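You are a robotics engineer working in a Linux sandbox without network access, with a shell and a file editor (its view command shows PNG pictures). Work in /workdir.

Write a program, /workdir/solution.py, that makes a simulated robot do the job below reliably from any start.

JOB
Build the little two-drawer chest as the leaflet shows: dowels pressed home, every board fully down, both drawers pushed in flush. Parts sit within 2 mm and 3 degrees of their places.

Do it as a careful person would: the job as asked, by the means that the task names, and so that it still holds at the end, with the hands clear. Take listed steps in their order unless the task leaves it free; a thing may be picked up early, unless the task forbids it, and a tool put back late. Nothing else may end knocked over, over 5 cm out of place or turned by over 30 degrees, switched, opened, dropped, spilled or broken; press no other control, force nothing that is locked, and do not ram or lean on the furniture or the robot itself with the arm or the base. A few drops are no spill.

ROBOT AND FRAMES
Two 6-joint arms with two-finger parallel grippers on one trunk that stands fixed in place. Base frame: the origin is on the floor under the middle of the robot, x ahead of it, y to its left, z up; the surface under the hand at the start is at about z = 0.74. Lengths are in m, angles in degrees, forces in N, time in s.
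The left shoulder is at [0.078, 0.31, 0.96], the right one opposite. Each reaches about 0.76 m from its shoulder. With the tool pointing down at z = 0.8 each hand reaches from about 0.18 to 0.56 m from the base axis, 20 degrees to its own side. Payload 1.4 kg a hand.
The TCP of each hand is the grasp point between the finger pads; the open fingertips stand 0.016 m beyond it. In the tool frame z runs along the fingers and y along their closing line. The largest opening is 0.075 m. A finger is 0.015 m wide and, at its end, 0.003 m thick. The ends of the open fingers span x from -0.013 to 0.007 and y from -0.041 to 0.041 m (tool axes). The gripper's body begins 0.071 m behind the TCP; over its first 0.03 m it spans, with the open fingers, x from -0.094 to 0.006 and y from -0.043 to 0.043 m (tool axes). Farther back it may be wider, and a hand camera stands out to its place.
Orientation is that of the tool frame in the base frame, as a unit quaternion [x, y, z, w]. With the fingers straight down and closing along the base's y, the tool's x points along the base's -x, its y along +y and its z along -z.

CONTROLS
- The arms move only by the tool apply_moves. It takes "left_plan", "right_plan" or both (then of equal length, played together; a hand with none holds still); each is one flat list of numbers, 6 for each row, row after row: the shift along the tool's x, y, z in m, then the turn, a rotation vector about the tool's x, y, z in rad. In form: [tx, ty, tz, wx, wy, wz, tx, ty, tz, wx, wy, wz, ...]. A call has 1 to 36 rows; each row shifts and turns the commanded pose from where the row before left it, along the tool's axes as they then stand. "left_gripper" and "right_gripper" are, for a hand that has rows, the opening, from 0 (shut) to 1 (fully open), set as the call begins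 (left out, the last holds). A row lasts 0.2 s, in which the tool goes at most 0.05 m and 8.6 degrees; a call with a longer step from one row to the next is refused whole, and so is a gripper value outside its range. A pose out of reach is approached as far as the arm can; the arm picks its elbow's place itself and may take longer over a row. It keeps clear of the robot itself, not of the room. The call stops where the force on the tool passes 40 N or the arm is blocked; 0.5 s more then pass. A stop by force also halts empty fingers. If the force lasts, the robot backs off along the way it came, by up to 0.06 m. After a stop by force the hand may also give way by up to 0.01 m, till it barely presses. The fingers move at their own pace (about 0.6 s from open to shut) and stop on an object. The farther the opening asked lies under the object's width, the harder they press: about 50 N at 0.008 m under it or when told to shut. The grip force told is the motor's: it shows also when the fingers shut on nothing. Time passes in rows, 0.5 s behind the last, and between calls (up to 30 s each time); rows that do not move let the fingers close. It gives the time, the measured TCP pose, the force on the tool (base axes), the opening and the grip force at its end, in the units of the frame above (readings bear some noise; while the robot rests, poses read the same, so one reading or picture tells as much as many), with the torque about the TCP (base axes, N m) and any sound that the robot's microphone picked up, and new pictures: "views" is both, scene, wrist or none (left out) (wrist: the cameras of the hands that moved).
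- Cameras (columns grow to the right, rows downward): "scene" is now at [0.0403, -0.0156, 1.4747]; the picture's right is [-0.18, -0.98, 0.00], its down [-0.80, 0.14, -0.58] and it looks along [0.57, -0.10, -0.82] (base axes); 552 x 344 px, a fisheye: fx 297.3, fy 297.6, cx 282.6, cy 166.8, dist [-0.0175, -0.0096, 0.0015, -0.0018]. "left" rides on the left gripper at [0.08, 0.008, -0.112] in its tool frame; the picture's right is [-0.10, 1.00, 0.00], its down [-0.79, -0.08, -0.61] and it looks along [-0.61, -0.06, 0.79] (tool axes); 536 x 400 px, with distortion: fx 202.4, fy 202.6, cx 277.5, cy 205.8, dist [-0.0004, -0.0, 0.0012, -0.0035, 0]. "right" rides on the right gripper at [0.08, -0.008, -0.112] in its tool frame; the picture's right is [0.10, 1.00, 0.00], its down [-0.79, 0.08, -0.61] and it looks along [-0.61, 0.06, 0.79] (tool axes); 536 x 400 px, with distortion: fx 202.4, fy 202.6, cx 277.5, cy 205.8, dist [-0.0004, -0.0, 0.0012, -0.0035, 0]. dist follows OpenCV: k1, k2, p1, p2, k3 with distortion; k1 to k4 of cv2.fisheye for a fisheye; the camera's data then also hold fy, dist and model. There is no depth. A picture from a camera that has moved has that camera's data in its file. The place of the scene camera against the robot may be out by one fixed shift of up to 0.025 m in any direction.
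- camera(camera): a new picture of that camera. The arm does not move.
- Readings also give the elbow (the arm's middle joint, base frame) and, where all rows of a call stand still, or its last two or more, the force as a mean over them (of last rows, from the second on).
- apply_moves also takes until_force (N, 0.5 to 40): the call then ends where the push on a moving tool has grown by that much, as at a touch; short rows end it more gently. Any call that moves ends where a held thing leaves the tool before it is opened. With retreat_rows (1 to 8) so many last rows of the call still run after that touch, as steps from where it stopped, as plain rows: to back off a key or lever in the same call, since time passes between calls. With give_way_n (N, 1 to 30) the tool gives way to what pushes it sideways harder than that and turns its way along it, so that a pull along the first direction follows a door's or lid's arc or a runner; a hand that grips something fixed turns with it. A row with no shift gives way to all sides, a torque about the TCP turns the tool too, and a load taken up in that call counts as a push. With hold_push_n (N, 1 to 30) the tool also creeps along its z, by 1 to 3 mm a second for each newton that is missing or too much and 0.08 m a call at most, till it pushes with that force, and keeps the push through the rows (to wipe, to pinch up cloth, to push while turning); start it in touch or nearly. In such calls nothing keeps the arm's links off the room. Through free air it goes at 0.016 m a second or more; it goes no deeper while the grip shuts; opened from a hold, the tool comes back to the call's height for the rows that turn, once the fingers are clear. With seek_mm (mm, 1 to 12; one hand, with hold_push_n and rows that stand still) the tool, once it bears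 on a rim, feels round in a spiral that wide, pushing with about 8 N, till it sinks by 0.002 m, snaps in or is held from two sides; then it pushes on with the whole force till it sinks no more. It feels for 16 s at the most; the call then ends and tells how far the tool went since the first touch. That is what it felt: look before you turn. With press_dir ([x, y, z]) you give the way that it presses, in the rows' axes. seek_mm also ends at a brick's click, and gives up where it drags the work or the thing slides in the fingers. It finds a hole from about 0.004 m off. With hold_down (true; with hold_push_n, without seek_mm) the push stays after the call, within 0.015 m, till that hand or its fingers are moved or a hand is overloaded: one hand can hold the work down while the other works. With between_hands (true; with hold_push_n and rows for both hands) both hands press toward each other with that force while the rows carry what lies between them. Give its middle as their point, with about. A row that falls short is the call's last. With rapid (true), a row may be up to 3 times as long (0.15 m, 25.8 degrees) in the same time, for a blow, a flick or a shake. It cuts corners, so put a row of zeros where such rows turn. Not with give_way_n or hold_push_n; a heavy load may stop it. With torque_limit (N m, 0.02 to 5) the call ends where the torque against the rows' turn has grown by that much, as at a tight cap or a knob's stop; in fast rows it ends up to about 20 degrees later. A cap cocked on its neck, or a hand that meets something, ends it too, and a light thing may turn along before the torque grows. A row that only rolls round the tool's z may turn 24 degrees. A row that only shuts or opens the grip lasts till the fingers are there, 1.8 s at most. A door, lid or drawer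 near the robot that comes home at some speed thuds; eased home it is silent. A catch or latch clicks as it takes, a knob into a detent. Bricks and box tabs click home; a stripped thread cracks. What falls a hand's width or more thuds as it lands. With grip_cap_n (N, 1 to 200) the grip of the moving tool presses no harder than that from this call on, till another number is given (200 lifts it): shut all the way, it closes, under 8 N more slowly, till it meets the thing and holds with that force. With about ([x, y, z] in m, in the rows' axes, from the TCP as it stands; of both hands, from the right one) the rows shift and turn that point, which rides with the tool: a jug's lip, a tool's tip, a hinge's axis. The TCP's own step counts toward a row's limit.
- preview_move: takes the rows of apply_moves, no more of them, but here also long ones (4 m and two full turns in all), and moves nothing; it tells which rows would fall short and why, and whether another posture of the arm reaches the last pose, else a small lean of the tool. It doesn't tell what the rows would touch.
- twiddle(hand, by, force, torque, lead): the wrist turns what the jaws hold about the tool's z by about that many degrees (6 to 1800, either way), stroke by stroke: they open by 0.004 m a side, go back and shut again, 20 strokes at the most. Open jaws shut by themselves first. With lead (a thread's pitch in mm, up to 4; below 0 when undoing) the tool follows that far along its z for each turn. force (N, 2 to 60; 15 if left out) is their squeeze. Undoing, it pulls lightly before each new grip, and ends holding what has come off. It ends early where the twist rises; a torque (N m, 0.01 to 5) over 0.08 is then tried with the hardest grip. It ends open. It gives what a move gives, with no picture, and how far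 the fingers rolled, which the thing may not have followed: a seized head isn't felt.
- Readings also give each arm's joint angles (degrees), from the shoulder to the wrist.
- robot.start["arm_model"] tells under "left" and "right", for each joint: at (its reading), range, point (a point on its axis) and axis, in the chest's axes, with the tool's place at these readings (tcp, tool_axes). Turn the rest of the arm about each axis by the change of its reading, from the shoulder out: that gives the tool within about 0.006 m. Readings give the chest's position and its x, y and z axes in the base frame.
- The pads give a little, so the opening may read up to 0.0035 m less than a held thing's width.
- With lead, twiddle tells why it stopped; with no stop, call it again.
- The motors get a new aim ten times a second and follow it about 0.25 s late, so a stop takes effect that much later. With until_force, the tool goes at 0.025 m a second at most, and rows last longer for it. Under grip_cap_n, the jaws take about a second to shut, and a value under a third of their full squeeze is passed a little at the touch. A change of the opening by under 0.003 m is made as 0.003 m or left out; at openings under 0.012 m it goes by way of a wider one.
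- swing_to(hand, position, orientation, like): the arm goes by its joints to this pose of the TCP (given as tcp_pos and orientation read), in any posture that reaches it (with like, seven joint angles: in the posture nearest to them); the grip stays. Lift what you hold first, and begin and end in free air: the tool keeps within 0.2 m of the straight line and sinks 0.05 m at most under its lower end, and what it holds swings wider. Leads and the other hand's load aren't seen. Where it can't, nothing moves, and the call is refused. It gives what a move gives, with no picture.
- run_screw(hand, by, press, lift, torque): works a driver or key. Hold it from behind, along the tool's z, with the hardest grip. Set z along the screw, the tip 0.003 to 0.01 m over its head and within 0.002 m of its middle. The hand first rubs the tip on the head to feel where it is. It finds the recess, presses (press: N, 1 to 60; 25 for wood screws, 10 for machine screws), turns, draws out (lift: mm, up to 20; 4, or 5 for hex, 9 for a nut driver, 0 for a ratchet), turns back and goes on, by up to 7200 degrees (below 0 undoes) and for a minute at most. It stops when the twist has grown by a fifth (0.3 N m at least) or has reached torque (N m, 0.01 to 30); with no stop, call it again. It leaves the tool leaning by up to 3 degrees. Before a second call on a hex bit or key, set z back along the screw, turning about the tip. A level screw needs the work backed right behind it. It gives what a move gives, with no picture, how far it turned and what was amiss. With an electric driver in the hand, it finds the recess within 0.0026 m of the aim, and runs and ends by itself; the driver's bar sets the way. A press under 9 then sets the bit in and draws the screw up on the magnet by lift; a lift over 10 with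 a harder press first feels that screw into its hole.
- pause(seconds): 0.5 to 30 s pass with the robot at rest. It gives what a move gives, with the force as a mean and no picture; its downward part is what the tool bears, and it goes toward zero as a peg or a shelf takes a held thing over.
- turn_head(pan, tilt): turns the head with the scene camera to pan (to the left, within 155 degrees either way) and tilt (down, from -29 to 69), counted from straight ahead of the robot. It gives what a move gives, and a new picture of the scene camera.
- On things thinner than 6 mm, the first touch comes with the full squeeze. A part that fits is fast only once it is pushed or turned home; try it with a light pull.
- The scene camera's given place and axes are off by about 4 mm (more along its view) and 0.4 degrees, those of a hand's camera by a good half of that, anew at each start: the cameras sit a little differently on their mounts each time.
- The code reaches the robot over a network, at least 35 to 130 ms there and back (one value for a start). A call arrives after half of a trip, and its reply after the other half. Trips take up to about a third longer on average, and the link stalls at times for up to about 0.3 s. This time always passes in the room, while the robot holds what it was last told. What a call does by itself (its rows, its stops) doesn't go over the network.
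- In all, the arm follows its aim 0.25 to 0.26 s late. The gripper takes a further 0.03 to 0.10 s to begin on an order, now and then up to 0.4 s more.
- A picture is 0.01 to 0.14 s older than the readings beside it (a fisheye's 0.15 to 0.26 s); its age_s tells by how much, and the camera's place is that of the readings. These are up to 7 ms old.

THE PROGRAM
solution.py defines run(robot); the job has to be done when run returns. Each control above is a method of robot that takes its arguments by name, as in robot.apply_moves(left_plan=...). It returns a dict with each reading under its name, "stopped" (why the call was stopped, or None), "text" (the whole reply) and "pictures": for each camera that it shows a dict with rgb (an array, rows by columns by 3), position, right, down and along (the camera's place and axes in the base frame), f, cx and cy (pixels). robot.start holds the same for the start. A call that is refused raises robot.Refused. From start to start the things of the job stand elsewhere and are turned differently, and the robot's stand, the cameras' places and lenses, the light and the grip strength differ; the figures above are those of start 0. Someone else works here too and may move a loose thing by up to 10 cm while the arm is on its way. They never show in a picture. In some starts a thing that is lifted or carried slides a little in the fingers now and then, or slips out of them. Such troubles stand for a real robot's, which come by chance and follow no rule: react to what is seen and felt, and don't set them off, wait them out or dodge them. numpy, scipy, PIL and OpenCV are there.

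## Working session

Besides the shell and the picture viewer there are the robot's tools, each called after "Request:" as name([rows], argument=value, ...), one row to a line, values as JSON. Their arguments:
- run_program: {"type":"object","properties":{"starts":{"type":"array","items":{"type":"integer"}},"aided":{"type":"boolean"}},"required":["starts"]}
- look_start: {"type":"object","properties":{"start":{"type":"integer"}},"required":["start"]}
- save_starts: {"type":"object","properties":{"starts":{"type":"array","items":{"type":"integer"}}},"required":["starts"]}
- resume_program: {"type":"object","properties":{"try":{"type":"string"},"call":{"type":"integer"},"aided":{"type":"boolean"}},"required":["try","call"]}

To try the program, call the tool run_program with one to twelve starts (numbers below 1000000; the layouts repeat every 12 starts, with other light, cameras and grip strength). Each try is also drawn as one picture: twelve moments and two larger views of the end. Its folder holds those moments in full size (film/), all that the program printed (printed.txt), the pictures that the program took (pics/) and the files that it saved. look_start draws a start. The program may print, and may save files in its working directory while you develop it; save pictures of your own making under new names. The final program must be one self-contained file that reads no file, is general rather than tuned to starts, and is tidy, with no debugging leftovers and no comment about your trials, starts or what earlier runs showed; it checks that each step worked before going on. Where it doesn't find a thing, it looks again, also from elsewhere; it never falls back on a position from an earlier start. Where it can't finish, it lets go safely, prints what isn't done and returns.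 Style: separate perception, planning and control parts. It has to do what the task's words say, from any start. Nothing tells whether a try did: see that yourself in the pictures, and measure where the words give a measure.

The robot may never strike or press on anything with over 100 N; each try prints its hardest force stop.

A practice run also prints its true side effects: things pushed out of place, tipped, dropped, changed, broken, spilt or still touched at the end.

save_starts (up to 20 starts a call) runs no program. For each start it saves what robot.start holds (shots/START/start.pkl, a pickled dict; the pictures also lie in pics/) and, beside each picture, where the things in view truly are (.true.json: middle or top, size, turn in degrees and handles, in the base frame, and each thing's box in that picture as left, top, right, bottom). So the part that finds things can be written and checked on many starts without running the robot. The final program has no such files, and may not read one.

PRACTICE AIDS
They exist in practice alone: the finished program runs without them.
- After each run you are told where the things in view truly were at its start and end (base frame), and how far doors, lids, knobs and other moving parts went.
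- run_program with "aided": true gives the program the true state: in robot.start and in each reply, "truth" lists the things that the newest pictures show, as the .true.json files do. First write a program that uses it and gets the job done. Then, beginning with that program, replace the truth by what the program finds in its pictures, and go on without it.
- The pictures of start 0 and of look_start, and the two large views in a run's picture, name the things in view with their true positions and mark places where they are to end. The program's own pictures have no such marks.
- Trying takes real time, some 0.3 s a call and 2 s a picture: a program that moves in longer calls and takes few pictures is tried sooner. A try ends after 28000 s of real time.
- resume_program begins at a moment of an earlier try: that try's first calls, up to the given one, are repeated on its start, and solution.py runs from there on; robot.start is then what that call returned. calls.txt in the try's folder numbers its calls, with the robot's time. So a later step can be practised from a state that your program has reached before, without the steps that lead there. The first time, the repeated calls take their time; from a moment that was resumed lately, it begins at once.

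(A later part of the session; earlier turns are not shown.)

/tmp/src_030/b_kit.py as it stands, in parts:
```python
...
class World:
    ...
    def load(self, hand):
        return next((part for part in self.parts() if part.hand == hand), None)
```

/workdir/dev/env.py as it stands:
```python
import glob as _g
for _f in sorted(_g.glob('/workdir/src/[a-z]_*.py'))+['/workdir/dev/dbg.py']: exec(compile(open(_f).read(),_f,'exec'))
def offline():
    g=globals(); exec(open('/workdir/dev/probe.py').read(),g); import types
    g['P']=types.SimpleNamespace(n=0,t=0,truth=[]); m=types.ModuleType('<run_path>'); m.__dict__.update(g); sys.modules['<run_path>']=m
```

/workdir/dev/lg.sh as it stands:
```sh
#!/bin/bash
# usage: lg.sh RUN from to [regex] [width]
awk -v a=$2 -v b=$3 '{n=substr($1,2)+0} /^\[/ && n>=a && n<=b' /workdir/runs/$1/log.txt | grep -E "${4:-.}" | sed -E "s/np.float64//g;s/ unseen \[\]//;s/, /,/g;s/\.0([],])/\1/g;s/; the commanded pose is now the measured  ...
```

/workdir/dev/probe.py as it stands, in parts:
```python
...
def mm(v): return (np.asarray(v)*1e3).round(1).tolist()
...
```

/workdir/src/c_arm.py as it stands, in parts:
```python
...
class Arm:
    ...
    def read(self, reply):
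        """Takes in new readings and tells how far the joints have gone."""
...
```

```bash
cd /workdir; for s in 108 109; do echo "--- $s"; grep "bear\|== insert\|TROUBLE\|  !\|== join" runs/032_start$s/log.txt | sed 's/, /,/g' | cut -c1-170 | head -70; done
```

```text
--- 108
[106 212s] == insert ('left',[0.3,-0.0,16.5],[0.21,-0.0,0.98],14.5) (-42,127.5)
[117 233s] bear l 2 foot [-1.2,0.6,-5.8] tilt [0.0,-0.2] [2,0,7] 0 true ([42.0,129.0,28.0],67.0,177) ([85.0,1.0,8.0],0.0,0)
[118 235s] bear l 6 foot [-1.9,0.3,-8.9] tilt [0.0,-0.2] [2,-1,14] 0 true ([42.0,129.0,26.0],67.0,177) ([85.0,1.0,8.0],0.0,0)
[119 238s] bear l 3 foot [-1.1,0.1,-9.4] tilt [-0.4,-0.0] [-3,2,16] 0 true ([42.0,128.0,25.0],67.0,177) ([85.0,1.0,8.0],0.0,0)
[120 241s] bear l 3 foot [-1.9,0.9,-11.0] tilt [0.0,-0.3] [-1,0,13] 0 true ([42.0,128.0,24.0],67.0,177) ([85.0,1.0,8.0],0.0,0)
[121 244s]   ! {'heard': 'snap'}
[121 244s] bear l 3 foot [-2.0,0.3,-14.1] tilt [0.1,-0.3] [-3,2,17] 1 true ([42.0,128.0,21.0],67.0,176) ([85.0,1.0,8.0],0.0,0)
[125 249s] == join dowel ([-42.9,128.1,21.0],[0.0,-0.0,0.0]) ([42.0,128.0,21.0],67.0,177) ([85.1,-0.1,0.2],[-0.1,0.0,0.0]) ([85.0,1.0,8.0],0.0,0)
[185 366s] == insert ('right',[0.3,0.1,16.4],[0.2,0.0,0.98],14.5) (-42,-127.5)
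[196 387s] bear r 2 foot [-1.3,0.3,-5.4] tilt [-0.1,-0.1] [0,0,6] 1 true ([43.0,-127.0,28.0],262.0,178) ([85.0,1.0,8.0],0.0,0)
[197 390s] bear r 6 foot [-1.7,0.1,-8.7] tilt [0.0,0.0] [1,0,13] 1 true ([43.0,-127.0,26.0],262.0,177) ([85.0,1.0,8.0],0.0,0)
[198 392s] bear r 3 foot [-2.3,-0.0,-10.9] tilt [-0.3,-0.1] [0,-1,12] 1 true ([43.0,-127.0,24.0],262.0,177) ([85.0,1.0,8.0],0.0,0)
[199 395s]   ! {'heard': 'snap'}
[199 395s] bear r 3 foot [-2.3,-0.0,-14.0] tilt [-0.5,-0.1] [0,0,17] 2 true ([43.0,-127.0,21.0],262.0,178) ([85.0,1.0,8.0],0.0,0)
[203 400s] == join dowel ([-42.6,-127.8,20.9],[-0.0,-0.0,0.1]) ([43.0,-127.0,21.0],262.0,178) ([84.8,-0.4,0.3],[-0.0,0.0,-0.1]) ([85.0,1.0,8.0],0.0,0)
[284 588s] == insert ('right',[-0.9,-0.2,15.3],[0.18,-0.01,0.98],15.5) (30,-127.5)
[290 603s] bear r 2 foot [0.7,-0.7,-6.5] tilt [-0.1,0.0] [-6,-3,6] 2 true ([116.0,-127.0,27.0],136.0,1) ([85.0,1.0,8.0],0.0,0)
[291 606s] bear r 6 foot [0.1,-0.7,-9.1] tilt [-0.2,-0.0] [2,1,16] 2 true ([116.0,-127.0,26.0],136.0,1) ([85.0,1.0,8.0],0.0,0)
[292 608s]   ! {'heard': 'snap'}
[292 608s] bear r 3 foot [0.2,-0.4,-13.1] tilt [-0.1,0.1] [3,2,14] 3 true ([116.0,-127.0,21.0],136.0,1) ([85.0,1.0,8.0],0.0,0)
[296 613s] == join dowel ([30.0,-127.9,21.1],[0.1,0.1,-0.1]) ([116.0,-127.0,21.0],136.0,0) ([84.9,-0.3,0.3],[0.1,-0.0,0.0]) ([85.0,1.0,8.0],0.0,0)
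[359 735s] == insert ('right',[-0.8,0.2,17.2],[0.21,0.01,0.98],13.5) (-42,0)
[369 756s] bear r 2 foot [0.3,0.5,-8.6] tilt [-0.0,0.2] [2,3,11] 3 true ([44.0,1.0,27.0],177.0,177) ([85.0,1.0,8.0],0.0,0)
[370 759s]   ! {'heard': 'snap'}
[370 759s] bear r 6 foot [0.3,0.4,-12.5] tilt [-0.1,0.1] [-1,0,13] 4 true ([44.0,1.0,23.0],177.0,177) ([85.0,1.0,8.0],0.0,0)
[374 764s] == join dowel ([-40.5,1.9,21.5],[-0.1,0.0,-0.0]) ([44.0,1.0,23.0],177.0,176) ([84.7,-0.4,0.3],[-0.0,0.0,0.0]) ([85.0,1.0,8.0],0.0,0)
[449 892s] == insert ('right',[1.3,-0.1,17.1],[0.39,-0.0,0.92],13.5) (30,0)
[452 901s]   ! {'heard': 'snap'}
[464 919s]   ! {'stopped': 'stopped in row 1 (right hand): the force on the tool passed its limit at 40 N (the readings are from after the stop); the commanded pose is no
[464 919s] TROUBLE stopped in row 1 (right hand): the force on the tool passed its limit at 40 N (the readings are from after the stop); the commanded pose is now the mea
[487 957s] TROUBLE the left fingers have missed their hold
[514 1035s] TROUBLE the chest is nowhere to be seen
[526 1067s] TROUBLE the chest is nowhere to be seen
[578 1231s]   ! {'stopped': 'stopped in row 3 (left hand): the force on the tool passed its limit at 44 N (the readings are from after the stop); the commanded pose is no
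[578 1231s] TROUBLE stopped in row 3 (left hand): the force on the tool passed its limit at 44 N (the readings are from after the stop); the commanded pose is now the mea
[592 1249s]   ! {'stopped': 'stopped in row 4 (left hand): the force on the tool passed its limit at 41 N (the readings are from after the stop); the commanded pose is no
[592 1249s] TROUBLE stopped in row 4 (left hand): the force on the tool passed its limit at 41 N (the readings are from after the stop); the commanded pose is now the mea
[607 1269s]   ! {'stopped': 'stopped in row 4 (left hand): the force on the tool passed its limit at 44 N (the readings are from after the stop); the commanded pose is no
[607 1269s] TROUBLE stopped in row 4 (left hand): the force on the tool passed its limit at 44 N (the readings are from after the stop); the commanded pose is now the mea
[620 1286s]   ! {'stopped': 'stopped in row 4 (left hand): the force on the tool passed its limit at 41 N (the readings are from after the stop); the commanded pose is no
[620 1286s] TROUBLE stopped in row 4 (left hand): the force on the tool passed its limit at 41 N (the readings are from after the stop); the commanded pose is now the mea
[635 1305s]   ! {'stopped': 'stopped in row 2 (left hand): the force on the tool passed its limit at 42 N (the readings are from after the stop); the commanded pose is no
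[635 1305s] TROUBLE stopped in row 2 (left hand): the force on the tool passed its limit at 42 N (the readings are from after the stop); the commanded pose is now the mea
[652 1327s]   ! {'stopped': 'stopped in row 3 (left hand): the force on the tool passed its limit at 43 N (the readings are from after the stop); the commanded pose is no
[652 1327s] TROUBLE stopped in row 3 (left hand): the force on the tool passed its limit at 43 N (the readings are from after the stop); the commanded pose is now the mea
[667 1347s]   ! {'stopped': 'stopped in row 2 (left hand): the force on the tool passed its limit at 41 N (the readings are from after the stop); the commanded pose is no
[667 1347s] TROUBLE stopped in row 2 (left hand): the force on the tool passed its limit at 41 N (the readings are from after the stop); the commanded pose is now the mea
[680 1365s]   ! {'stopped': 'stopped in row 4 (left hand): the force on the tool passed its limit at 40 N (the readings are from after the stop); the commanded pose is no
[680 1365s] TROUBLE stopped in row 4 (left hand): the force on the tool passed its limit at 40 N (the readings are from after the stop); the commanded pose is now the mea
[694 1383s]   ! {'stopped': 'stopped in row 3 (left hand): the force on the tool passed its limit at 41 N (the readings are from after the stop); the commanded pose is no
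[694 1383s] TROUBLE stopped in row 3 (left hand): the force on the tool passed its limit at 41 N (the readings are from after the stop); the commanded pose is now the mea
[711 1405s]   ! {'stopped': 'stopped in row 3 (left hand): the force on the tool passed its limit at 40 N (the readings are from after the stop); the commanded pose is no
[711 1405s] TROUBLE stopped in row 3 (left hand): the force on the tool passed its limit at 40 N (the readings are from after the stop); the commanded pose is now the mea
[728 1427s]   ! {'stopped': 'stopped in row 2 (left hand): the force on the tool passed its limit at 40 N (the readings are from after the stop); the commanded pose is no
[728 1427s] TROUBLE stopped in row 2 (left hand): the force on the tool passed its limit at 40 N (the readings are from after the stop); the commanded pose is now the mea
[743 1446s]   ! {'stopped': 'stopped in row 3 (left hand): the force on the tool passed its limit at 41 N (the readings are from after the stop); the commanded pose is no
[743 1446s] TROUBLE stopped in row 3 (left hand): the force on the tool passed its limit at 41 N (the readings are from after the stop); the commanded pose is now the mea
[761 1469s]   ! {'stopped': 'stopped in row 3 (left hand): the force on the tool passed its limit at 41 N (the readings are from after the stop); the commanded pose is no
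[761 1469s] TROUBLE stopped in row 3 (left hand): the force on the tool passed its limit at 41 N (the readings are from after the stop); the commanded pose is now the mea
[775 1488s]   ! {'stopped': 'stopped in row 3 (left hand): the force on the tool passed its limit at 40 N (the readings are from after the stop); the commanded pose is no
[775 1488s] TROUBLE stopped in row 3 (left hand): the force on the tool passed its limit at 40 N (the readings are from after the stop); the commanded pose is now the mea
[793 1510s]   ! {'stopped': 'stopped in row 3 (left hand): the force on the tool passed its limit at 40 N (the readings are from after the stop); the commanded pose is no
[793 1510s] TROUBLE stopped in row 3 (left hand): the force on the tool passed its limit at 40 N (the readings are from after the stop); the commanded pose is now the mea
[810 1532s]   ! {'stopped': 'stopped in row 4 (left hand): the force on the tool passed its limit at 40 N (the readings are from after the stop); the commanded pose is no
[810 1532s] TROUBLE stopped in row 4 (left hand): the force on the tool passed its limit at 40 N (the readings are from after the stop); the commanded pose is now the mea
[832 1560s]   ! {'stopped': 'stopped in row 3 (left hand): the force on the tool passed its limit at 43 N (the readings are from after the stop); the commanded pose is no
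[832 1560s] TROUBLE stopped in row 3 (left hand): the force on the tool passed its limit at 43 N (the readings are from after the stop); the commanded pose is now the mea
[854 1588s]   ! {'stopped': 'stopped in row 4 (left hand): the force on the tool passed its limit at 47 N (the readings are from after the stop); the commanded pose is no
[854 1588s] TROUBLE stopped in row 4 (left hand): the force on the tool passed its limit at 47 N (the readings are from after the stop); the commanded pose is now the mea
[876 1616s]   ! {'stopped': 'stopped in row 4 (left hand): the force on the tool passed its limit at 48 N (the readings are from after the stop); the commanded pose is no
--- 109
[122 265s] == insert ('left',[-0.7,-0.2,17.2],[0.2,-0.01,0.98],13.5) (-42,127.5)
[131 282s] bear l 2 foot [0.9,-0.0,-5.2] tilt [0.5,-0.3] [1,0,7] 0 true ([42.0,127.0,28.0],40.0,179) ([85.0,0.0,8.0],0.0,0)
[132 285s] bear l 6 foot [0.5,-0.3,-8.1] tilt [0.4,-0.1] [0,0,14] 0 true ([42.0,127.0,26.0],40.0,179) ([85.0,0.0,8.0],0.0,0)
[133 288s]   ! {'heard': 'snap'}
[133 288s] bear l 3 foot [0.7,0.1,-11.9] tilt [0.4,-0.2] [-4,1,12] 1 true ([42.0,127.0,22.0],40.0,179) ([85.0,0.0,8.0],0.0,0)
[137 292s] == join dowel ([-42.0,127.5,21.1],[-0.2,-0.0,0.1]) ([42.0,127.0,22.0],40.0,179) ([85.2,0.1,0.2],[-0.0,0.1,-0.1]) ([85.0,0.0,8.0],0.0,0)
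[191 389s] == insert ('right',[1.0,-0.2,18.0],[0.31,-0.01,0.95],13.0) (30,-127.5)
[211 420s] bear r 2 foot [4.4,2.4,-2.0] tilt [0.8,0.3] [-5,-3,9] 1 true ([121.0,-125.0,31.0],-24.0,179) ([85.0,0.0,8.0],0.0,0)
[212 424s] bear r 6 foot [5.6,2.9,-5.3] tilt [1.2,0.6] [-4,-3,17] 1 true ([123.0,-123.0,31.0],-24.0,178) ([85.0,0.0,8.0],0.0,0)
[213 427s] bear r 3 foot [7.0,4.2,-5.4] tilt [1.2,0.6] [-4,-2,22] 1 true ([124.0,-123.0,31.0],-24.0,178) ([85.0,0.0,8.0],0.0,0)
[214 432s] bear r 3 foot [7.9,4.6,-6.4] tilt [1.9,1.0] [0,0,21] 1 true ([125.0,-122.0,31.0],-24.0,177) ([85.0,0.0,8.0],0.0,0)
[215 436s] bear r 3 foot [6.8,4.0,-7.5] tilt [1.3,0.8] [0,0,23] 1 true ([126.0,-122.0,31.0],-24.0,177) ([85.0,0.0,8.0],0.0,0)
[216 439s] bear r 3 foot [6.2,2.9,-8.5] tilt [1.0,0.4] [-1,0,26] 1 true ([126.0,-122.0,31.0],-24.0,178) ([85.0,0.0,8.0],0.0,0)
[217 443s] bear r 3 foot [5.2,2.2,-9.4] tilt [1.2,0.5] [0,0,25] 1 true ([126.0,-122.0,31.0],-24.0,177) ([85.0,0.0,8.0],0.0,0)
[218 446s] bear r 3 foot [3.5,2.1,-12.8] tilt [0.8,0.3] [0,0,27] 1 true ([126.0,-122.0,31.0],-24.0,178) ([85.0,0.0,8.0],0.0,0)
[235 473s] bear r 6 foot [3.4,1.6,-12.8] tilt [0.3,0.3] [-2,-2,9] 1 true ([130.0,-119.0,31.0],-27.0,179) ([85.0,0.0,8.0],0.0,0)
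[236 476s] bear r 3 foot [3.7,2.6,-15.2] tilt [0.5,0.5] [1,1,16] 1 true ([131.0,-118.0,31.0],-27.0,179) ([85.0,0.0,8.0],0.0,0)
[237 479s] bear r 3 foot [4.8,2.5,-15.7] tilt [0.5,0.5] [-3,-1,17] 1 true ([133.0,-117.0,31.0],-27.0,178) ([85.0,0.0,8.0],0.0,0)
[238 482s] bear r 3 foot [3.3,2.2,-17.7] tilt [0.3,0.4] [-1,-1,21] 1 true ([134.0,-117.0,31.0],-26.0,178) ([85.0,0.0,8.0],0.0,0)
[239 485s] bear r 3 foot [1.9,0.8,-20.1] tilt [-0.2,0.1] [-3,-2,24] 1 true ([134.0,-117.0,31.0],-26.0,177) ([85.0,0.0,8.0],0.0,0)
[240 489s] bear r 3 foot [1.6,-0.2,-22.2] tilt [0.1,0.2] [0,0,22] 1 true ([134.0,-117.0,30.0],-26.0,174) ([85.0,0.0,8.0],0.0,0)
[241 492s] bear r 3 foot [4.2,1.8,-23.1] tilt [0.5,0.4] [-2,-1,25] 1 true ([137.0,-115.0,29.0],-25.0,174) ([85.0,0.0,8.0],0.0,0)
[280 589s] TROUBLE the left fingers have missed their hold
[337 710s] == insert ('right',[0.5,-0.1,17.0],[0.31,-0.0,0.95],14.0) (30,-127.5)
[350 734s] bear r 2 foot [-2.7,-1.3,-4.8] tilt [-0.2,-0.1] [3,2,4] 1 true ([115.0,-128.0,28.0],11.0,1) ([85.0,0.0,8.0],0.0,0)
[351 738s] bear r 6 foot [-3.3,-0.9,-8.2] tilt [-0.1,0.0] [2,1,13] 1 true ([115.0,-128.0,26.0],11.0,2) ([85.0,0.0,8.0],0.0,0)
[352 740s]   ! {'heard': 'snap'}
[352 740s] bear r 3 foot [-2.4,-1.3,-10.9] tilt [-0.2,-0.1] [0,1,12] 2 true ([115.0,-128.0,23.0],11.0,1) ([85.0,0.0,8.0],0.0,0)
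[356 746s] == join dowel ([30.6,-127.3,21.4],[-0.0,0.0,0.0]) ([115.0,-128.0,23.0],11.0,2) ([85.4,0.1,0.0],[0.1,-0.0,-0.1]) ([85.0,0.0,8.0],0.0,0)
[425 869s] == insert ('left',[1.3,0.2,15.8],[0.22,0.01,0.98],15.0) (30,127.5)
[434 888s] bear l 2 foot [0.7,-0.5,-5.1] tilt [0.2,-0.2] [-6,1,4] 2 true ([115.0,127.0,28.0],197.0,180) ([85.0,0.0,8.0],0.0,0)
[435 891s] bear l 6 foot [-0.2,-0.3,-8.6] tilt [-0.2,-0.1] [-6,1,11] 2 true ([115.0,127.0,26.0],197.0,180) ([85.0,0.0,8.0],0.0,0)
[436 895s] bear l 3 foot [0.1,0.4,-8.9] tilt [0.1,-0.3] [3,0,11] 2 true ([115.0,127.0,26.0],197.0,180) ([85.0,0.0,8.0],0.0,0)
[437 897s] bear l 3 foot [-0.7,0.5,-10.4] tilt [0.1,-0.3] [-1,0,15] 2 true ([115.0,127.0,26.0],197.0,179) ([85.0,0.0,8.0],0.0,0)
[438 899s]   ! {'heard': 'snap'}
[438 899s] bear l 3 foot [-0.1,0.4,-14.3] tilt [0.0,-0.2] [-4,2,17] 3 true ([115.0,127.0,21.0],197.0,180) ([85.0,0.0,8.0],0.0,0)
[442 904s] == join dowel ([29.5,127.8,21.3],[-0.0,-0.0,0.0]) ([115.0,127.0,21.0],197.0,179) ([85.4,-0.5,0.2],[0.0,-0.0,-0.1]) ([85.0,0.0,8.0],0.0,0)
[460 956s] TROUBLE the left fingers have missed their hold
[482 1022s] TROUBLE the left fingers have missed their hold
[500 1063s] TROUBLE the left fingers have missed their hold
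[581 1248s] == insert ('left',[-0.5,0.8,14.0],[0.4,0.04,0.92],17.0) (30,0)
[588 1265s] bear l 2 foot [4.7,-2.8,-0.3] tilt [1.1,-0.5] [-6,2,11] 3 true ([121.0,-4.0,31.0],87.0,9) ([85.0,0.0,8.0],0.0,0)
[611 1294s] bear l 2 foot [-1.6,0.7,-5.5] tilt [-0.1,0.1] [0,0,12] 3 true ([114.0,0.0,26.0],87.0,6) ([85.0,0.0,8.0],0.0,0)
[612 1298s]   ! {'heard': 'snap'}
[612 1298s] bear l 6 foot [-2.0,0.7,-10.3] tilt [-0.2,0.2] [-5,2,13] 4 true ([114.0,0.0,22.0],87.0,6) ([85.0,0.0,8.0],0.0,0)
[616 1303s] == join dowel ([29.1,0.2,20.8],[-0.0,0.0,-0.0]) ([114.0,0.0,22.0],87.0,6) ([85.3,0.6,0.2],[-0.0,0.1,-0.1]) ([85.0,0.0,8.0],0.0,0)
[660 1398s] == insert ('right',[-0.3,-0.4,19.1],[0.22,-0.02,0.97],12.0) (-42,-127.5)
[667 1414s] bear r 2 foot [-0.7,-0.0,-6.7] tilt [-0.1,0.1] [-5,-3,3] 4 true ([43.0,-128.0,28.0],219.0,176) ([85.0,0.0,8.0],0.0,0)
[668 1417s] bear r 6 foot [-1.7,-0.5,-10.4] tilt [0.0,0.1] [2,2,12] 4 true ([42.0,-128.0,26.0],219.0,175) ([85.0,0.0,8.0],0.0,0)
[669 1419s] bear r 3 foot [-1.2,-0.4,-10.9] tilt [-0.4,-0.1] [-1,-1,16] 4 true ([43.0,-128.0,26.0],219.0,176) ([85.0,0.0,8.0],0.0,0)
[670 1422s] bear r 3 foot [-1.5,-0.5,-13.3] tilt [-0.3,-0.0] [-1,0,14] 4 true ([43.0,-128.0,23.0],219.0,176) ([85.0,0.0,8.0],0.0,0)
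[671 1425s]   ! {'heard': 'snap'}
[671 1425s] bear r 3 foot [-1.7,-0.2,-15.6] tilt [-0.3,0.0] [1,1,18] 5 true ([43.0,-128.0,21.0],219.0,176) ([85.0,0.0,8.0],0.0,0)
[675 1430s] == join dowel ([-43.0,-127.9,20.9],[0.1,0.0,-0.0]) ([43.0,-128.0,21.0],219.0,176) ([85.4,-0.2,0.2],[0.0,-0.2,-0.0]) ([85.0,0.0,8.0],0.0,0)
[675 1430s] TROUBLE no loose dowel can be taken
[743 1548s] TROUBLE the right fingers have missed their hold
[783 1621s] TROUBLE the right fingers have missed their hold
[839 1719s] == insert ('left',[-0.1,0.0,17.6],[0.22,0.0,0.98],13.5) (-42,0)
[845 1734s] bear l 2 foot [-0.5,0.0,-4.4] tilt [-0.1,0.0] [1,0,6] 5 true ([44.0,0.0,28.0],266.0,1) ([85.0,0.0,8.0],0.0,0)
[846 1736s] bear l 6 foot [-0.7,0.5,-7.3] tilt [-0.1,-0.0] [0,1,14] 5 true ([43.0,0.0,26.0],266.0,1) ([85.0,0.0,8.0],0.0,0)
[847 1738s]   ! {'heard': 'snap'}
[847 1738s] bear l 3 foot [-0.6,0.7,-11.6] tilt [-0.1,0.1] [-3,2,12] 6 true ([43.0,0.0,22.0],266.0,1) ([85.0,0.0,8.0],0.0,0)
[851 1743s] == join dowel ([-41.7,-0.3,21.0],[0.1,0.0,0.1]) ([43.0,0.0,22.0],266.0,1) ([85.5,0.3,0.4],[-0.0,-0.1,-0.2]) ([85.0,0.0,8.0],0.0,0)
```

```bash
cd /workdir; dev/lg.sh 032_start108 366 375 . 200;  dev/lg.sh 032_start108 440 515 . 220 | head -70
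```

```text
366 settle r [-0.1,0.1,0]
367 look r [(219,233)] ('held',(6,4),[-1,0,17.3],[0.2,0,0.98])
369 bear r 2 foot [0.3,0.5,-8.6] tilt [-0,0.2] [2,3,11] 3 true ([44,1,27],177,177) ([85,1,8],0,0)
369 == drive ('right',[-1,0,17.3],[0.2,0,0.98],13.5) (-42,0)
370   ! {'heard': 'snap'}
370 bear r 6 foot [0.3,0.4,-12.5] tilt [-0.1,0.1] [-1,0,13] 4 true ([44,1,23],177,177) ([85,1,8],0,0)
372 fingers r 20.0 19.5 tip [43.4,-0.3,23.3]
374 look r [(251,258)]
374 == join dowel ([-40.5,1.9,21.5],[-0.1,0,-0]) ([44,1,23],177,176) ([84.7,-0.4,0.3],[-0,0,0]) ([85,1,8],0,0)
440 settle r [0.7,-0.5,0.1]
441 look lr [(191,203),(119,129)] ('held',(22,16),[1.6,-0,19.4],[0.25,0,0.97])
441 settle r [0.8,-0.8,-0.2]
442 settle r [-0.5,0.3,-0.5]
443 look lr [(182,192),(86,91)] ('held',(19,14),[1.5,0,19.5],[0.25,0,0.97])
444 fingers r 0.0 6.6 tip [-33.9,-112.5,182.2]
445 fingers l 20.0 19.5 tip [-33.9,-106.9,184]
447 look lr [(168,179),(95,100)] ('held',(19,17),[1.7,-0,16.8],[0.39,0,0.92])
449 look r [(174,179)] ('held',(10,9),[1.3,-0.1,17.1],[0.39,-0,0.92])
449 == insert ('right',[1.3,-0.1,17.1],[0.39,-0,0.92],13.5) (30,0)
451 look r [(198,213)] ('held',(10,9),[1.4,-0,19],[0.31,0.01,0.95])
452   ! {'heard': 'snap'}
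457 settle r [2.7,1.1,2.9]
458 look r [(79,214)] unseen [('chest',(110,7)),('dowel',(10,1))] ('held',(10,1),[1.4,-0,19],[0.31,0.01,0.95])
463 settle r [0.6,-0.3,0.5]
464   ! {'stopped': 'row 1 (right hand): the force on the tool passed its limit at 40 N (the readings are from after the stop)'}
464 TROUBLE row 1 (right hand): the force on the tool passed its limit at 40 N (the readings are from after the stop)
464 == recover 
470 == hand_over ('right',[1.4,-0,19],[0.31,0.01,0.95],12.0)
471 DESYNC ('right',) [ 0.2 -0.8 -0.2 -3.8  0.   1.5]
472 look r [(64,171)] unseen [('chest',(22,0)),('right side',(43,10)),('left side',(36,0)),('back',(12,0))] ('held',(8,5),[1.4,-0,19],[0.31,0.01,0.95])
474 look lr [(133,229),(68,171)] unseen [('chest',(47,2)),('right side',(65,32)),('left side',(48,13)),('top',(56,23)),('dowel',(15,6))] ('held',(15,6),[1.4,-0,19],[0.31,0.01,0.95])
478 settle l [-0,-0.3,-0.2]
479 look lr [(108,199),(67,172)] unseen [('chest',(49,1)),('right side',(66,32)),('left side',(55,20)),('back',(13,1)),('drawer',(22,10)),('dowel',(17,6))] ('held',(17,6),[1.4,-0,19],[0.31,0.01,0.95])
480 settle l [0.4,0.4,0.3]
481 look lr [(104,193),(59,168)] unseen [('chest',(45,0)),('right side',(64,29)),('left side',(58,22)),('back',(12,0)),('drawer',(19,8)),('drawer',(11,4)),('dowel',(17,5))] ('held',(17,5),[1.4,-0,19],[0.31,0.01,0.95])
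482 settle l [0.3,0.4,-0.4]
485 settle l [2.4,1.2,0.6]
486 look lr [(91,209),(73,150)] unseen [('chest',(52,3)),('left side',(41,13)),('back',(11,0)),('top',(61,21)),('drawer',(19,8)),('drawer',(11,5)),('dowel',(19,3))] ('held',(19,3),[1.4,-0,19],[0.31,0.01,0.95])
487 fingers l 0.0 0.0 tip [47.1,145.2,234.4]
487 TROUBLE the left fingers have missed their hold
487 == recover 
491 == lay_out ('right',[1.4,-0,19],[0.31,0.01,0.95],12.0)
494   stray top (63,9) [-8.4,-8.4,0] 4.5
494 look r [(186,302)] unseen [('chest',(22,4))] ('held',(9,2),[1.4,-0,19],[0.31,0.01,0.95])
498 settle r [-3.2,-2.7,2.5]
500 fingers r 16.6 16.8 tip [-136,-96.2,59.4]
502   stray top (59,12) [-5.9,-5.2,0.2] 4.0
502 look r [(173,287)] unseen [('chest',(18,0)),('dowel',(20,2))]
502 == pick [-137.9,-95.5,44.1] [-125,-88,71] left -0.2 False known 2 empty 2
504 wary l [-119.7,-85.7,100.5]
505 look l [(179,284)] unseen [('chest',(33,6)),('dowel',(23,0))]
507 look l [(165,261)] unseen [('chest',(33,4)),('dowel',(21,2))]
507 == relocate ['chest']
510 look r [(79,183)] unseen [('chest',(64,3)),('dowel',(16,0))]
510 == recognise chest right False ([85,0,0],[0,0,0]) ([-92,-89,63],180,12)
512 look r [(167,285)] unseen [('chest',(113,2))]
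512 == recognise chest right False ([84.9,-0.3,0.2],[-0,0,0]) ([-92,-89,63],180,12)
514 == recognise chest None False ([84.9,-0.3,0.2],[-0,0,0]) ([-92,-89,63],180,12)
514 TROUBLE the chest is nowhere to be seen
514 == recover 
```

```bash
cd /workdir; for s in 110 111; do echo "--- $s"; grep "bear\|== insert\|TROUBLE\|  !\|== join" runs/032_start$s/log.txt | sed 's/, /,/g;s/(\[8[3-7].0,[^)]*)$//' | cut -c1-140 | head -70; done; echo; grep -h "== join dowel" runs/030_start*/log.txt | sed 's/, /,/g' | awk '{print $7}' | sed 's/.*,\([0-9.]*\)\],[^,]*,\([0-9]*\))/\1 \2/' | awk '{t=$2>90?180-$2:$2; print $1, t}' | sort | uniq -c
```

```text
--- 110
[128 281s] == insert ('left',[-0.2,0.1,16.1],[0.28,0.01,0.96],15.0) (-42,0)
[134 294s] bear l 2 foot [2.2,0.4,-1.0] tilt [0.4,-0.0] [-1,0,13] 0 true ([46.0,-0.8,31.0],-25.0,6) 
[142 305s] bear l 2 foot [2.0,-0.7,-1.2] tilt [0.4,-0.2] [-2,0,17] 0 true ([46.0,-0.8,30.0],-25.0,9) 
[151 318s] bear l 2 foot [-2.6,0.8,-4.8] tilt [-0.3,-0.0] [0,-1,11] 0 true ([41.0,0.3,26.0],-26.0,7) 
[152 321s]   ! {'heard': 'snap'}
[152 321s] bear l 6 foot [-3.1,-0.1,-9.3] tilt [-0.2,-0.2] [-1,1,13] 1 true ([42.0,0.3,23.0],-26.0,7) 
[156 326s] == join dowel ([-42.8,0.1,20.7],[0.0,-0.0,-0.1]) ([42.0,0.3,23.0],-26.0,7) ([84.7,1.0,0.4],[-0.1,0.0,0.0]) 
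[165 339s] == insert ('left',[0.7,0.0,16.7],[0.21,-0.0,0.98],14.0) (30,0)
[174 353s] bear l 2 foot [-0.6,-0.2,-5.9] tilt [0.1,-0.1] [3,-1,7] 1 true ([114.0,-1.0,28.0],38.0,3) 
[175 356s] bear l 6 foot [-1.2,-0.0,-8.5] tilt [-0.2,0.0] [-1,0,11] 1 true ([114.0,-1.0,27.0],38.0,3) 
[176 358s]   ! {'heard': 'snap'}
[176 358s] bear l 3 foot [-1.2,0.2,-12.3] tilt [-0.1,-0.1] [-1,-1,13] 2 true ([114.0,-1.0,23.0],38.0,3) 
[180 363s] == join dowel ([30.2,-0.3,21.2],[-0.0,0.0,-0.0]) ([114.0,-1.0,23.0],38.0,3) ([85.1,0.0,0.1],[0.0,0.0,0.1]) 
[243 476s] == insert ('left',[-0.8,0.0,17.7],[0.18,0.0,0.98],13.0) (-42,127.5)
[254 494s] bear l 2 foot [-1.5,0.1,-5.3] tilt [-0.3,0.1] [-4,0,9] 2 true ([43.2,128.3,27.0],-30.0,180) 
[255 497s] bear l 6 foot [-1.9,0.3,-7.0] tilt [-0.5,0.0] [-2,0,15] 2 true ([43.2,128.3,26.0],-31.0,180) 
[256 499s]   ! {'heard': 'snap'}
[256 499s] bear l 3 foot [-1.9,0.1,-11.4] tilt [-0.3,0.0] [-2,2,16] 3 true ([43.2,128.3,21.0],-31.0,180) 
[260 504s] == join dowel ([-41.6,127.6,20.9],[-0.0,-0.0,-0.1]) ([43.2,128.3,21.0],-31.0,180) ([86.1,1.7,0.1],[-0.0,0.1,0.8]) 
[340 651s] == insert ('left',[-0.1,-0.1,16.3],[0.21,-0.0,0.98],14.5) (30,127.5)
[346 663s] bear l 2 foot [-0.1,0.1,-4.7] tilt [0.1,0.1] [2,0,8] 3 true ([115.3,129.0,28.0],240.0,180) 
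[347 666s] bear l 6 foot [-0.7,0.4,-8.0] tilt [-0.0,0.1] [2,0,15] 3 true ([115.3,129.0,26.0],240.0,180) 
[348 669s]   ! {'heard': 'snap'}
[348 669s] bear l 3 foot [-0.7,0.5,-12.2] tilt [0.1,0.2] [-1,0,14] 4 true ([115.3,129.0,22.0],240.0,180) 
[352 674s] == join dowel ([30.4,127.4,21.1],[-0.0,0.1,0.0]) ([115.3,129.0,22.0],240.0,180) ([85.9,2.0,0.5],[0.1,-0.0,0.8]) 
[450 867s] == insert ('left',[2.1,0.0,17.6],[0.31,0.0,0.95],13.5) (30,-127.5)
[459 884s] TROUBLE the left hand does not reach
[504 968s] == insert ('left',[-1.2,-0.0,16.1],[0.31,-0.0,0.95],15.0) (30,-127.5)
[517 990s] bear l 2 foot [3.2,-1.4,-0.6] tilt [0.6,-0.3] [-2,2,11] 4 true ([121.8,-127.1,31.0],254.0,3) 
[525 1002s] bear l 2 foot [-1.4,0.8,-6.5] tilt [-0.1,0.1] [2,0,11] 4 true ([116.8,-126.1,27.0],254.0,1) 
[526 1006s]   ! {'heard': 'snap'}
[526 1006s] bear l 6 foot [-1.9,0.9,-12.4] tilt [-0.0,0.0] [2,-1,15] 5 true ([115.8,-126.0,21.0],254.0,0) 
[530 1011s] == join dowel ([30.5,-127.9,21.1],[-0.1,0.1,0.1]) ([116.8,-126.1,21.0],254.0,1) ([85.6,2.7,0.3],[0.1,-0.2,0.9]) 
[678 1310s] == insert ('left',[-0.6,0.0,15.6],[0.2,0.0,0.98],15.5) (-42,-127.5)
[687 1327s] bear l 2 foot [-1.1,0.3,-5.1] tilt [-0.0,-0.1] [4,-2,8] 5 true ([44.8,-125.8,27.0],148.0,0) 
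[688 1330s] bear l 6 foot [-1.1,1.2,-8.0] tilt [-0.2,0.0] [-1,-1,15] 5 true ([44.8,-125.8,25.0],148.0,0) 
[689 1332s]   ! {'heard': 'snap'}
[689 1332s] bear l 3 foot [-1.7,0.9,-12.1] tilt [-0.1,-0.2] [0,0,14] 6 true ([44.8,-125.8,21.0],148.0,0) 
[693 1337s] == join dowel ([-42.2,-127.8,20.9],[-0.0,0.0,-0.1]) ([44.8,-125.8,21.0],148.0,0) ([85.9,3.1,0.3],[-0.0,0.2,0.7]) 
--- 111
[147 315s] == insert ('right',[0.8,-0.5,15.7],[0.21,-0.02,0.98],15.0) (30,-127.5)
[162 340s] bear r 2 foot [-0.1,-0.7,-6.0] tilt [0.0,0.0] [3,2,7] 0 true ([113.8,-128.0,27.0],216.0,180) 
[163 343s] bear r 6 foot [-0.6,-0.9,-8.6] tilt [0.0,-0.1] [-2,-2,13] 0 true ([113.8,-128.0,26.0],216.0,180) 
[164 346s]   ! {'heard': 'snap'}
[164 346s] bear r 3 foot [-0.4,-1.2,-12.7] tilt [0.1,-0.1] [0,-1,11] 1 true ([113.8,-128.0,22.0],217.0,180) 
[168 352s] == join dowel ([30.3,-127.4,20.9],[0.1,-0.0,0.1]) ([113.8,-128.0,22.0],218.0,180) ([84.7,-0.0,0.4],[0.0,0.1,-0.1]) 
[228 467s] == insert ('right',[-1.4,-0.0,16.7],[0.21,0.0,0.98],14.0) (-42,-127.5)
[237 485s] bear r 2 foot [-0.7,0.0,-4.5] tilt [-0.1,0.1] [-1,-1,6] 1 true ([42.8,-127.8,28.0],236.0,2) 
[238 487s] bear r 6 foot [-1.1,-0.3,-7.9] tilt [-0.3,0.0] [-3,-2,14] 1 true ([42.8,-127.8,25.0],236.0,2) 
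[239 489s]   ! {'heard': 'snap'}
[239 489s] bear r 3 foot [-1.4,-0.4,-11.6] tilt [-0.2,0.1] [-1,0,14] 2 true ([42.8,-127.8,22.0],236.0,2) 
[243 494s] == join dowel ([-41.3,-127.1,21.2],[-0.1,0.0,-0.1]) ([42.8,-127.8,22.0],236.0,1) ([84.2,-0.4,0.4],[0.1,0.0,0.1]) 
[299 599s] == insert ('left',[-0.6,-0.0,16.8],[0.2,-0.0,0.98],14.0) (-42,127.5)
[310 619s] bear l 2 foot [-1.1,1.4,-5.9] tilt [0.1,-0.0] [-2,0,9] 2 true ([43.2,127.3,27.0],133.0,1) 
[311 622s] bear l 6 foot [-1.4,1.8,-10.4] tilt [0.0,-0.0] [0,-1,14] 2 true ([43.2,127.3,23.0],133.0,1) 
[312 625s]   ! {'heard': 'snap'}
[312 625s] bear l 3 foot [-1.2,1.3,-12.7] tilt [-0.1,-0.1] [0,-1,17] 3 true ([43.2,127.3,21.0],133.0,1) 
[316 630s] == join dowel ([-42.4,127.5,21.0],[-0.0,-0.0,0.0]) ([43.2,127.3,21.0],133.0,1) ([84.6,0.2,0.4],[-0.0,-0.0,0.0]) 
[376 756s] == insert ('left',[-0.3,0.0,16.1],[0.28,0.0,0.96],15.0) (30,127.5)
[384 772s] bear l 2 foot [0.4,-0.1,-4.0] tilt [0.2,0.1] [0,-1,5] 3 true ([116.2,127.0,29.0],20.0,2) 
[385 775s] bear l 6 foot [0.0,0.1,-8.1] tilt [0.2,0.1] [1,0,14] 3 true ([116.2,127.0,26.0],21.0,2) 
[386 778s]   ! {'heard': 'snap'}
[386 778s] bear l 3 foot [0.1,-0.2,-10.8] tilt [-0.1,0.2] [-1,0,13] 4 true ([116.2,127.0,23.0],21.0,2) 
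[390 784s] == join dowel ([31.7,126.8,21.5],[0.1,0.1,0.1]) ([116.2,127.0,23.0],21.0,2) ([84.7,0.3,0.4],[-0.0,-0.1,0.0]) 
[440 886s] == insert ('left',[0.8,0.1,17.1],[0.31,0.0,0.95],14.0) (30,0)
[447 903s] bear l 2 foot [-0.1,0.9,-6.6] tilt [-0.3,0.0] [-2,1,7] 4 true ([115.0,-1.0,27.0],89.0,180) 
[448 906s] bear l 6 foot [-0.9,1.2,-9.5] tilt [-0.5,0.2] [2,-1,15] 4 true ([115.0,-1.0,26.0],89.0,180) 
[449 909s]   ! {'heard': 'snap'}
[449 909s] bear l 3 foot [-1.0,1.2,-14.0] tilt [-0.4,0.1] [1,0,14] 5 true ([115.0,-1.0,21.0],89.0,180) 
[453 914s] == join dowel ([29.6,0.2,21.1],[-0.0,-0.1,0.0]) ([115.0,-1.0,21.0],89.0,180) ([85.0,-0.1,0.2],[0.0,0.1,0.0]) 
[513 1021s] == insert ('left',[0.6,0.0,18.8],[0.22,0.0,0.97],12.0) (-42,0)
[522 1040s] bear l 2 foot [-0.3,0.5,-6.1] tilt [0.0,-0.0] [1,0,6] 5 true ([43.0,-0.8,27.0],181.0,180) 
[523 1043s] bear l 6 foot [-0.3,1.1,-8.7] tilt [-0.1,0.1] [-1,1,12] 5 true ([43.0,-0.8,26.0],181.0,180) 
[524 1045s]   ! {'heard': 'snap'}
[524 1045s] bear l 3 foot [-0.7,1.1,-12.2] tilt [-0.1,0.1] [0,0,13] 6 true ([43.0,-0.8,23.0],181.0,180) 
[528 1050s] == join dowel ([-41.4,-0.8,21.2],[0.1,0.1,0.0]) ([43.0,-0.8,22.0],181.0,179) ([85.2,0.4,0.1],[-0.0,0.1,0.1]) 

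      8 21.0 0
     29 21.0 1
     27 21.0 2
      1 21.0 3
      1 21.0 5
      2 21.0 6
```

```bash
cd /workdir; cat > /tmp/t.py <<'E'
exec(open('/workdir/dev/env.py').read()); offline()
L=pickle.load(open('runs/032_start108/log.pkl','rb'))
for i in range(443,460):
    n,k,r=L[i]; tr=r.get('truth',[])
    print(i,n,len(k.get('right_plan',[]))//6,mm(r['right_tcp_pos']),np.round(r['right_wrist_force']).tolist(),mm(r['right_width']),[(mm(t['centre']),t['tilt']) for t in tr if 'dowel' in t['name'] and np.linalg.norm(np.array(t['centre'])-r['right_tcp_pos'])<0.06],[mm(t['centre']) for t in tr if 'plinth' in t['name']])
E
python3 /tmp/t.py; python3 dev/cr.py 032_start108 3 1 449r 451r 458r; cat dev/cr.py
```

```text
443 apply_moves 1 [375.3, -105.6, 931.7] [4.0, -1.0, -1.0] 20.7 [([390.0, -98.0, 932.0], 94)] [[508.0, 14.0, 757.0]]
444 apply_moves 1 [376.1, -105.5, 932.2] [-1.0, 0.0, -0.0] 6.6 [([390.0, -98.0, 933.0], 94)] [[508.0, 14.0, 757.0]]
445 apply_moves 0 [376.3, -105.5, 932.7] [-1.0, -0.0, 0.0] 6.6 [([390.0, -98.0, 933.0], 94)] [[508.0, 14.0, 757.0]]
446 apply_moves 0 [376.2, -105.3, 932.6] [-1.0, 1.0, 1.0] 6.6 [([390.0, -97.0, 933.0], 94)] [[508.0, 14.0, 757.0]]
447 apply_moves 1 [376.2, -105.3, 932.6] [-1.0, -0.0, -1.0] 6.6 [([390.0, -97.0, 934.0], 94)] [[508.0, 14.0, 757.0]]
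448 apply_moves 0 [376.3, -105.1, 932.9] [-1.0, 0.0, 0.0] 6.6 [([390.0, -97.0, 934.0], 94)] [[508.0, 14.0, 757.0]]
449 apply_moves 1 [376.3, -105.1, 932.9] [-1.0, 0.0, 0.0] 6.6 [([390.0, -97.0, 934.0], 94)] [[508.0, 14.0, 757.0]]
450 apply_moves 29 [532.6, 28.4, 833.5] [-6.0, -4.0, -0.0] 6.6 [([537.0, 15.0, 807.0], 1)] [[508.0, 14.0, 757.0]]
451 apply_moves 1 [532.7, 28.4, 833.5] [-6.0, -5.0, -0.0] 6.6 [([537.0, 15.0, 807.0], 1)] [[508.0, 14.0, 757.0]]
452 apply_moves 7 [560.7, 47.0, 835.4] [-0.0, -0.0, 18.0] 6.6 [] [[508.0, 14.0, 757.0]]
453 apply_moves 9 [518.1, 14.4, 794.6] [5.0, 4.0, 5.0] 6.6 [([519.0, -1.0, 770.0], 7)] [[488.0, 2.0, 757.0]]
454 apply_moves 7 [523.7, 18.0, 805.8] [-4.0, -3.0, -2.0] 6.6 [([517.0, -1.0, 779.0], 7)] [[487.0, 2.0, 764.0]]
455 apply_moves 6 [533.4, 23.3, 808.3] [6.0, 3.0, -4.0] 6.6 [([528.0, 5.0, 780.0], 4)] [[499.0, 8.0, 763.0]]
456 apply_moves 3 [535.5, 25.3, 812.6] [7.0, 4.0, -4.0] 6.6 [([532.0, 7.0, 784.0], 3)] [[502.0, 10.0, 766.0]]
457 apply_moves 2 [537.7, 28.0, 815.9] [5.0, 3.0, -2.0] 6.6 [([534.0, 8.0, 787.0], 3)] [[505.0, 12.0, 768.0]]
458 apply_moves 1 [537.7, 27.9, 815.8] [4.0, 2.0, -4.0] 6.6 [([534.0, 8.0, 787.0], 3)] [[505.0, 12.0, 768.0]]
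459 apply_moves 3 [534.6, 25.7, 812.8] [6.0, 5.0, -3.0] 6.6 [([534.0, 8.0, 784.0], 3)] [[504.0, 12.0, 766.0]]
import sys,cv2,numpy as np
# usage: cr.py run cols scale name[:x,y,w,h]... : montage of overlays
run,cols,sc=sys.argv[1],int(sys.argv[2]),float(sys.argv[3]); ims=[]
import glob
for a in sys.argv[4:]:
    n,*c=a.split(':'); f=glob.glob(f'/workdir/runs/{run}/ov/{int(n.rstrip("lr")):04d}_{n[-1] if n[-1] in "lr" else "?"}.jpg')[0]; im=cv2.imread(f)
    if c: x,y,w,h=map(int,c[0].split(',')); im=im[y:y+h,x:x+w]
    im=cv2.resize(im,None,fx=sc,fy=sc,interpolation=cv2.INTER_AREA); cv2.putText(im,n,(5,im.shape[0]-6),0,0.5,(0,255,255),1); ims.append(im)
H=max(i.shape[0] for i in ims);W=max(i.shape[1] for i in ims)
ims=[cv2.copyMakeBorder(i,0,H-i.shape[0],0,W-i.shape[1],0) for i in ims]
while len(ims)%cols: ims.append(np.zeros_like(ims[0]))
cv2.imwrite('/tmp/a.png',np.vstack([np.hstack(ims[r:r+cols]) for r in range(0,len(ims),cols)]))
```

View /tmp/a.png

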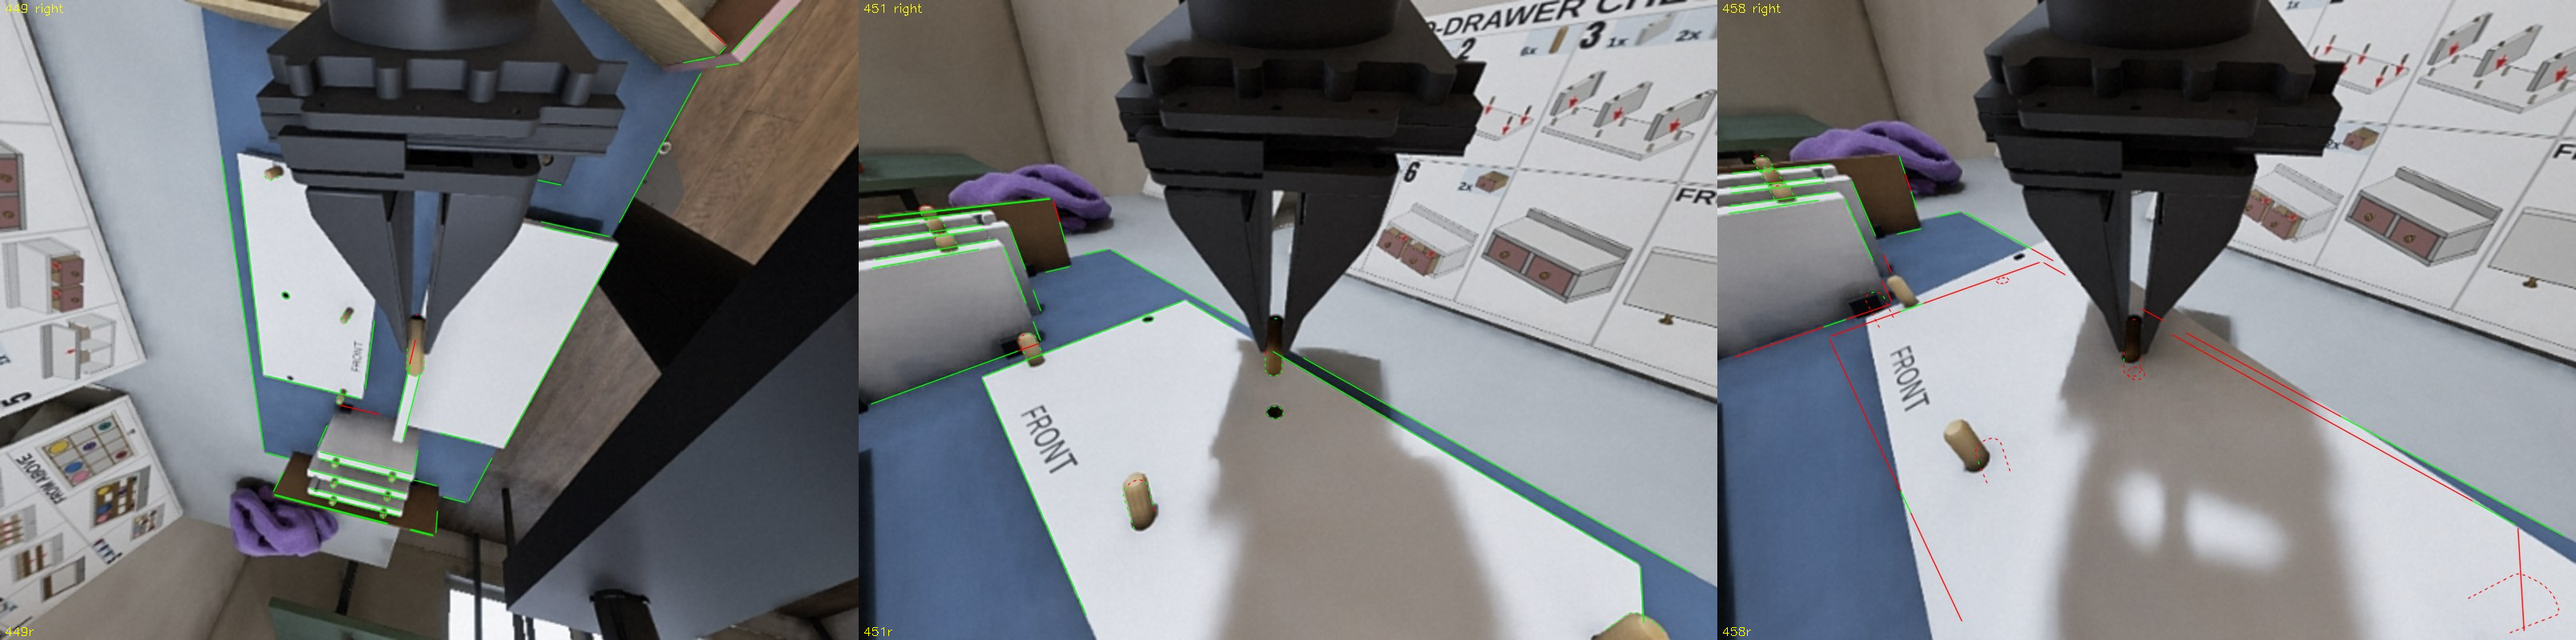

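```bash
cd /workdir; cat > /tmp/t.py <<'E'
exec(open('/workdir/dev/env.py').read()); offline()
L=pickle.load(open('runs/032_start108/log.pkl','rb'))
for i in range(450,455):
    n,k,r=L[i]; print(i,r['t'],r['right_joint angles'],r['right_elbow'],r['right_orientation'],r['right_ft_torque'],[a for a in r if not a.startswith(('left','right','chest','truth'))])
    rows=np.reshape(k['right_plan'],(-1,6)); 
    if len(rows)<10: print((rows*[1e3,1e3,1e3,57.3,57.3,57.3]).round(1))
E
python3 /tmp/t.py; sed -n '450,454p' runs/032_start108/calls.txt | cut -c1-300
```

```text
450 898.5 [35.2, 61.6, 0.0, 46.3, 44.7, 90.3, -4.4] [0.266, -0.1541, 1.0849] [-0.329, 0.914, 0.06, 0.229] [0.03, -0.02, -0.01] ['stopped', 't', 'head pan, tilt', 'pictures']
451 899.3 [35.2, 61.7, 0.0, 46.3, 44.6, 90.4, -4.5] [0.266, -0.1541, 1.0849] [-0.329, 0.914, 0.06, 0.229] [0.03, 0.06, -0.03] ['stopped', 't', 'head pan, tilt', 'pictures']
[[0. 0. 0. 0. 0. 0.]]
452 901.4 [35.4, 75.3, 0.0, 20.0, 54.2, 91.1, -5.2] [0.2838, -0.1402, 1.0271] [-0.332, 0.906, 0.06, 0.256] [0.02, 0.11, 0.02] ['stopped', 't', 'head pan, tilt', 'heard', 'pictures']
[[ 2.4  0.7  1.5 -0.   0.7 -0.1]
 [ 4.4  1.1  3.4 -0.1  1.4 -0.2]
 [ 2.1 -0.1  5.3  0.1  1.4 -0.2]
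 [ 1.9 -0.1  5.4  0.1  1.4 -0.2]
 [ 1.1 -0.1  3.7  0.1  0.9 -0.1]
 [ 0.6 -0.   1.8  0.   0.5 -0.1]
 [ 0.   0.   0.   0.   0.   0. ]]
453 903.8 [35.3, 73.3, 0.0, 30.3, 58.9, 91.6, -4.8] [0.283, -0.1421, 1.0361] [-0.337, 0.929, 0.027, 0.151] [0.06, 0.0, 0.0] ['stopped', 't', 'head pan, tilt', 'pictures']
[[ 2.5 -0.2 -0.2 -0.   0.5  0.4]
 [ 5.7  0.1  0.1 -0.   1.2  0.3]
 [ 6.2  0.4  0.7 -0.1  1.3  0. ]
 [ 6.1  0.4  0.9 -0.1  1.3  0. ]
 [ 6.1  0.4  1.  -0.1  1.3  0. ]
 [ 6.   0.4  1.2 -0.1  1.3  0. ]
 [ 4.   0.3  0.9 -0.   0.8  0. ]
 [ 2.   0.1  0.5 -0.   0.4  0. ]
 [ 0.   0.   0.   0.   0.   0. ]]
454 905.8 [35.2, 75.4, 0.0, 23.7, 62.3, 91.2, -4.7] [0.2849, -0.1409, 1.0268] [-0.335, 0.928, 0.033, 0.159] [0.04, -0.14, 0.01] ['stopped', 't', 'head pan, tilt', 'pictures']
[[-1.8  0.9 -0.3 -0.5 -0.4  0.1]
 [-5.3  0.2 -2.2 -0.2 -1.1  0.1]
 [-6.  -0.5 -2.7  0.  -1.2  0.1]
 [-6.1 -0.4 -2.5  0.  -1.2  0.1]
 [-4.1 -0.3 -1.6  0.  -0.8 -0. ]
 [-2.  -0.2 -0.8  0.  -0.4 -0. ]
 [ 0.   0.   0.   0.   0.   0. ]]
450 898.5 s apply_moves
451 899.3 s apply_moves
452 901.4 s apply_moves
453 903.8 s apply_moves
454 905.8 s apply_moves
```

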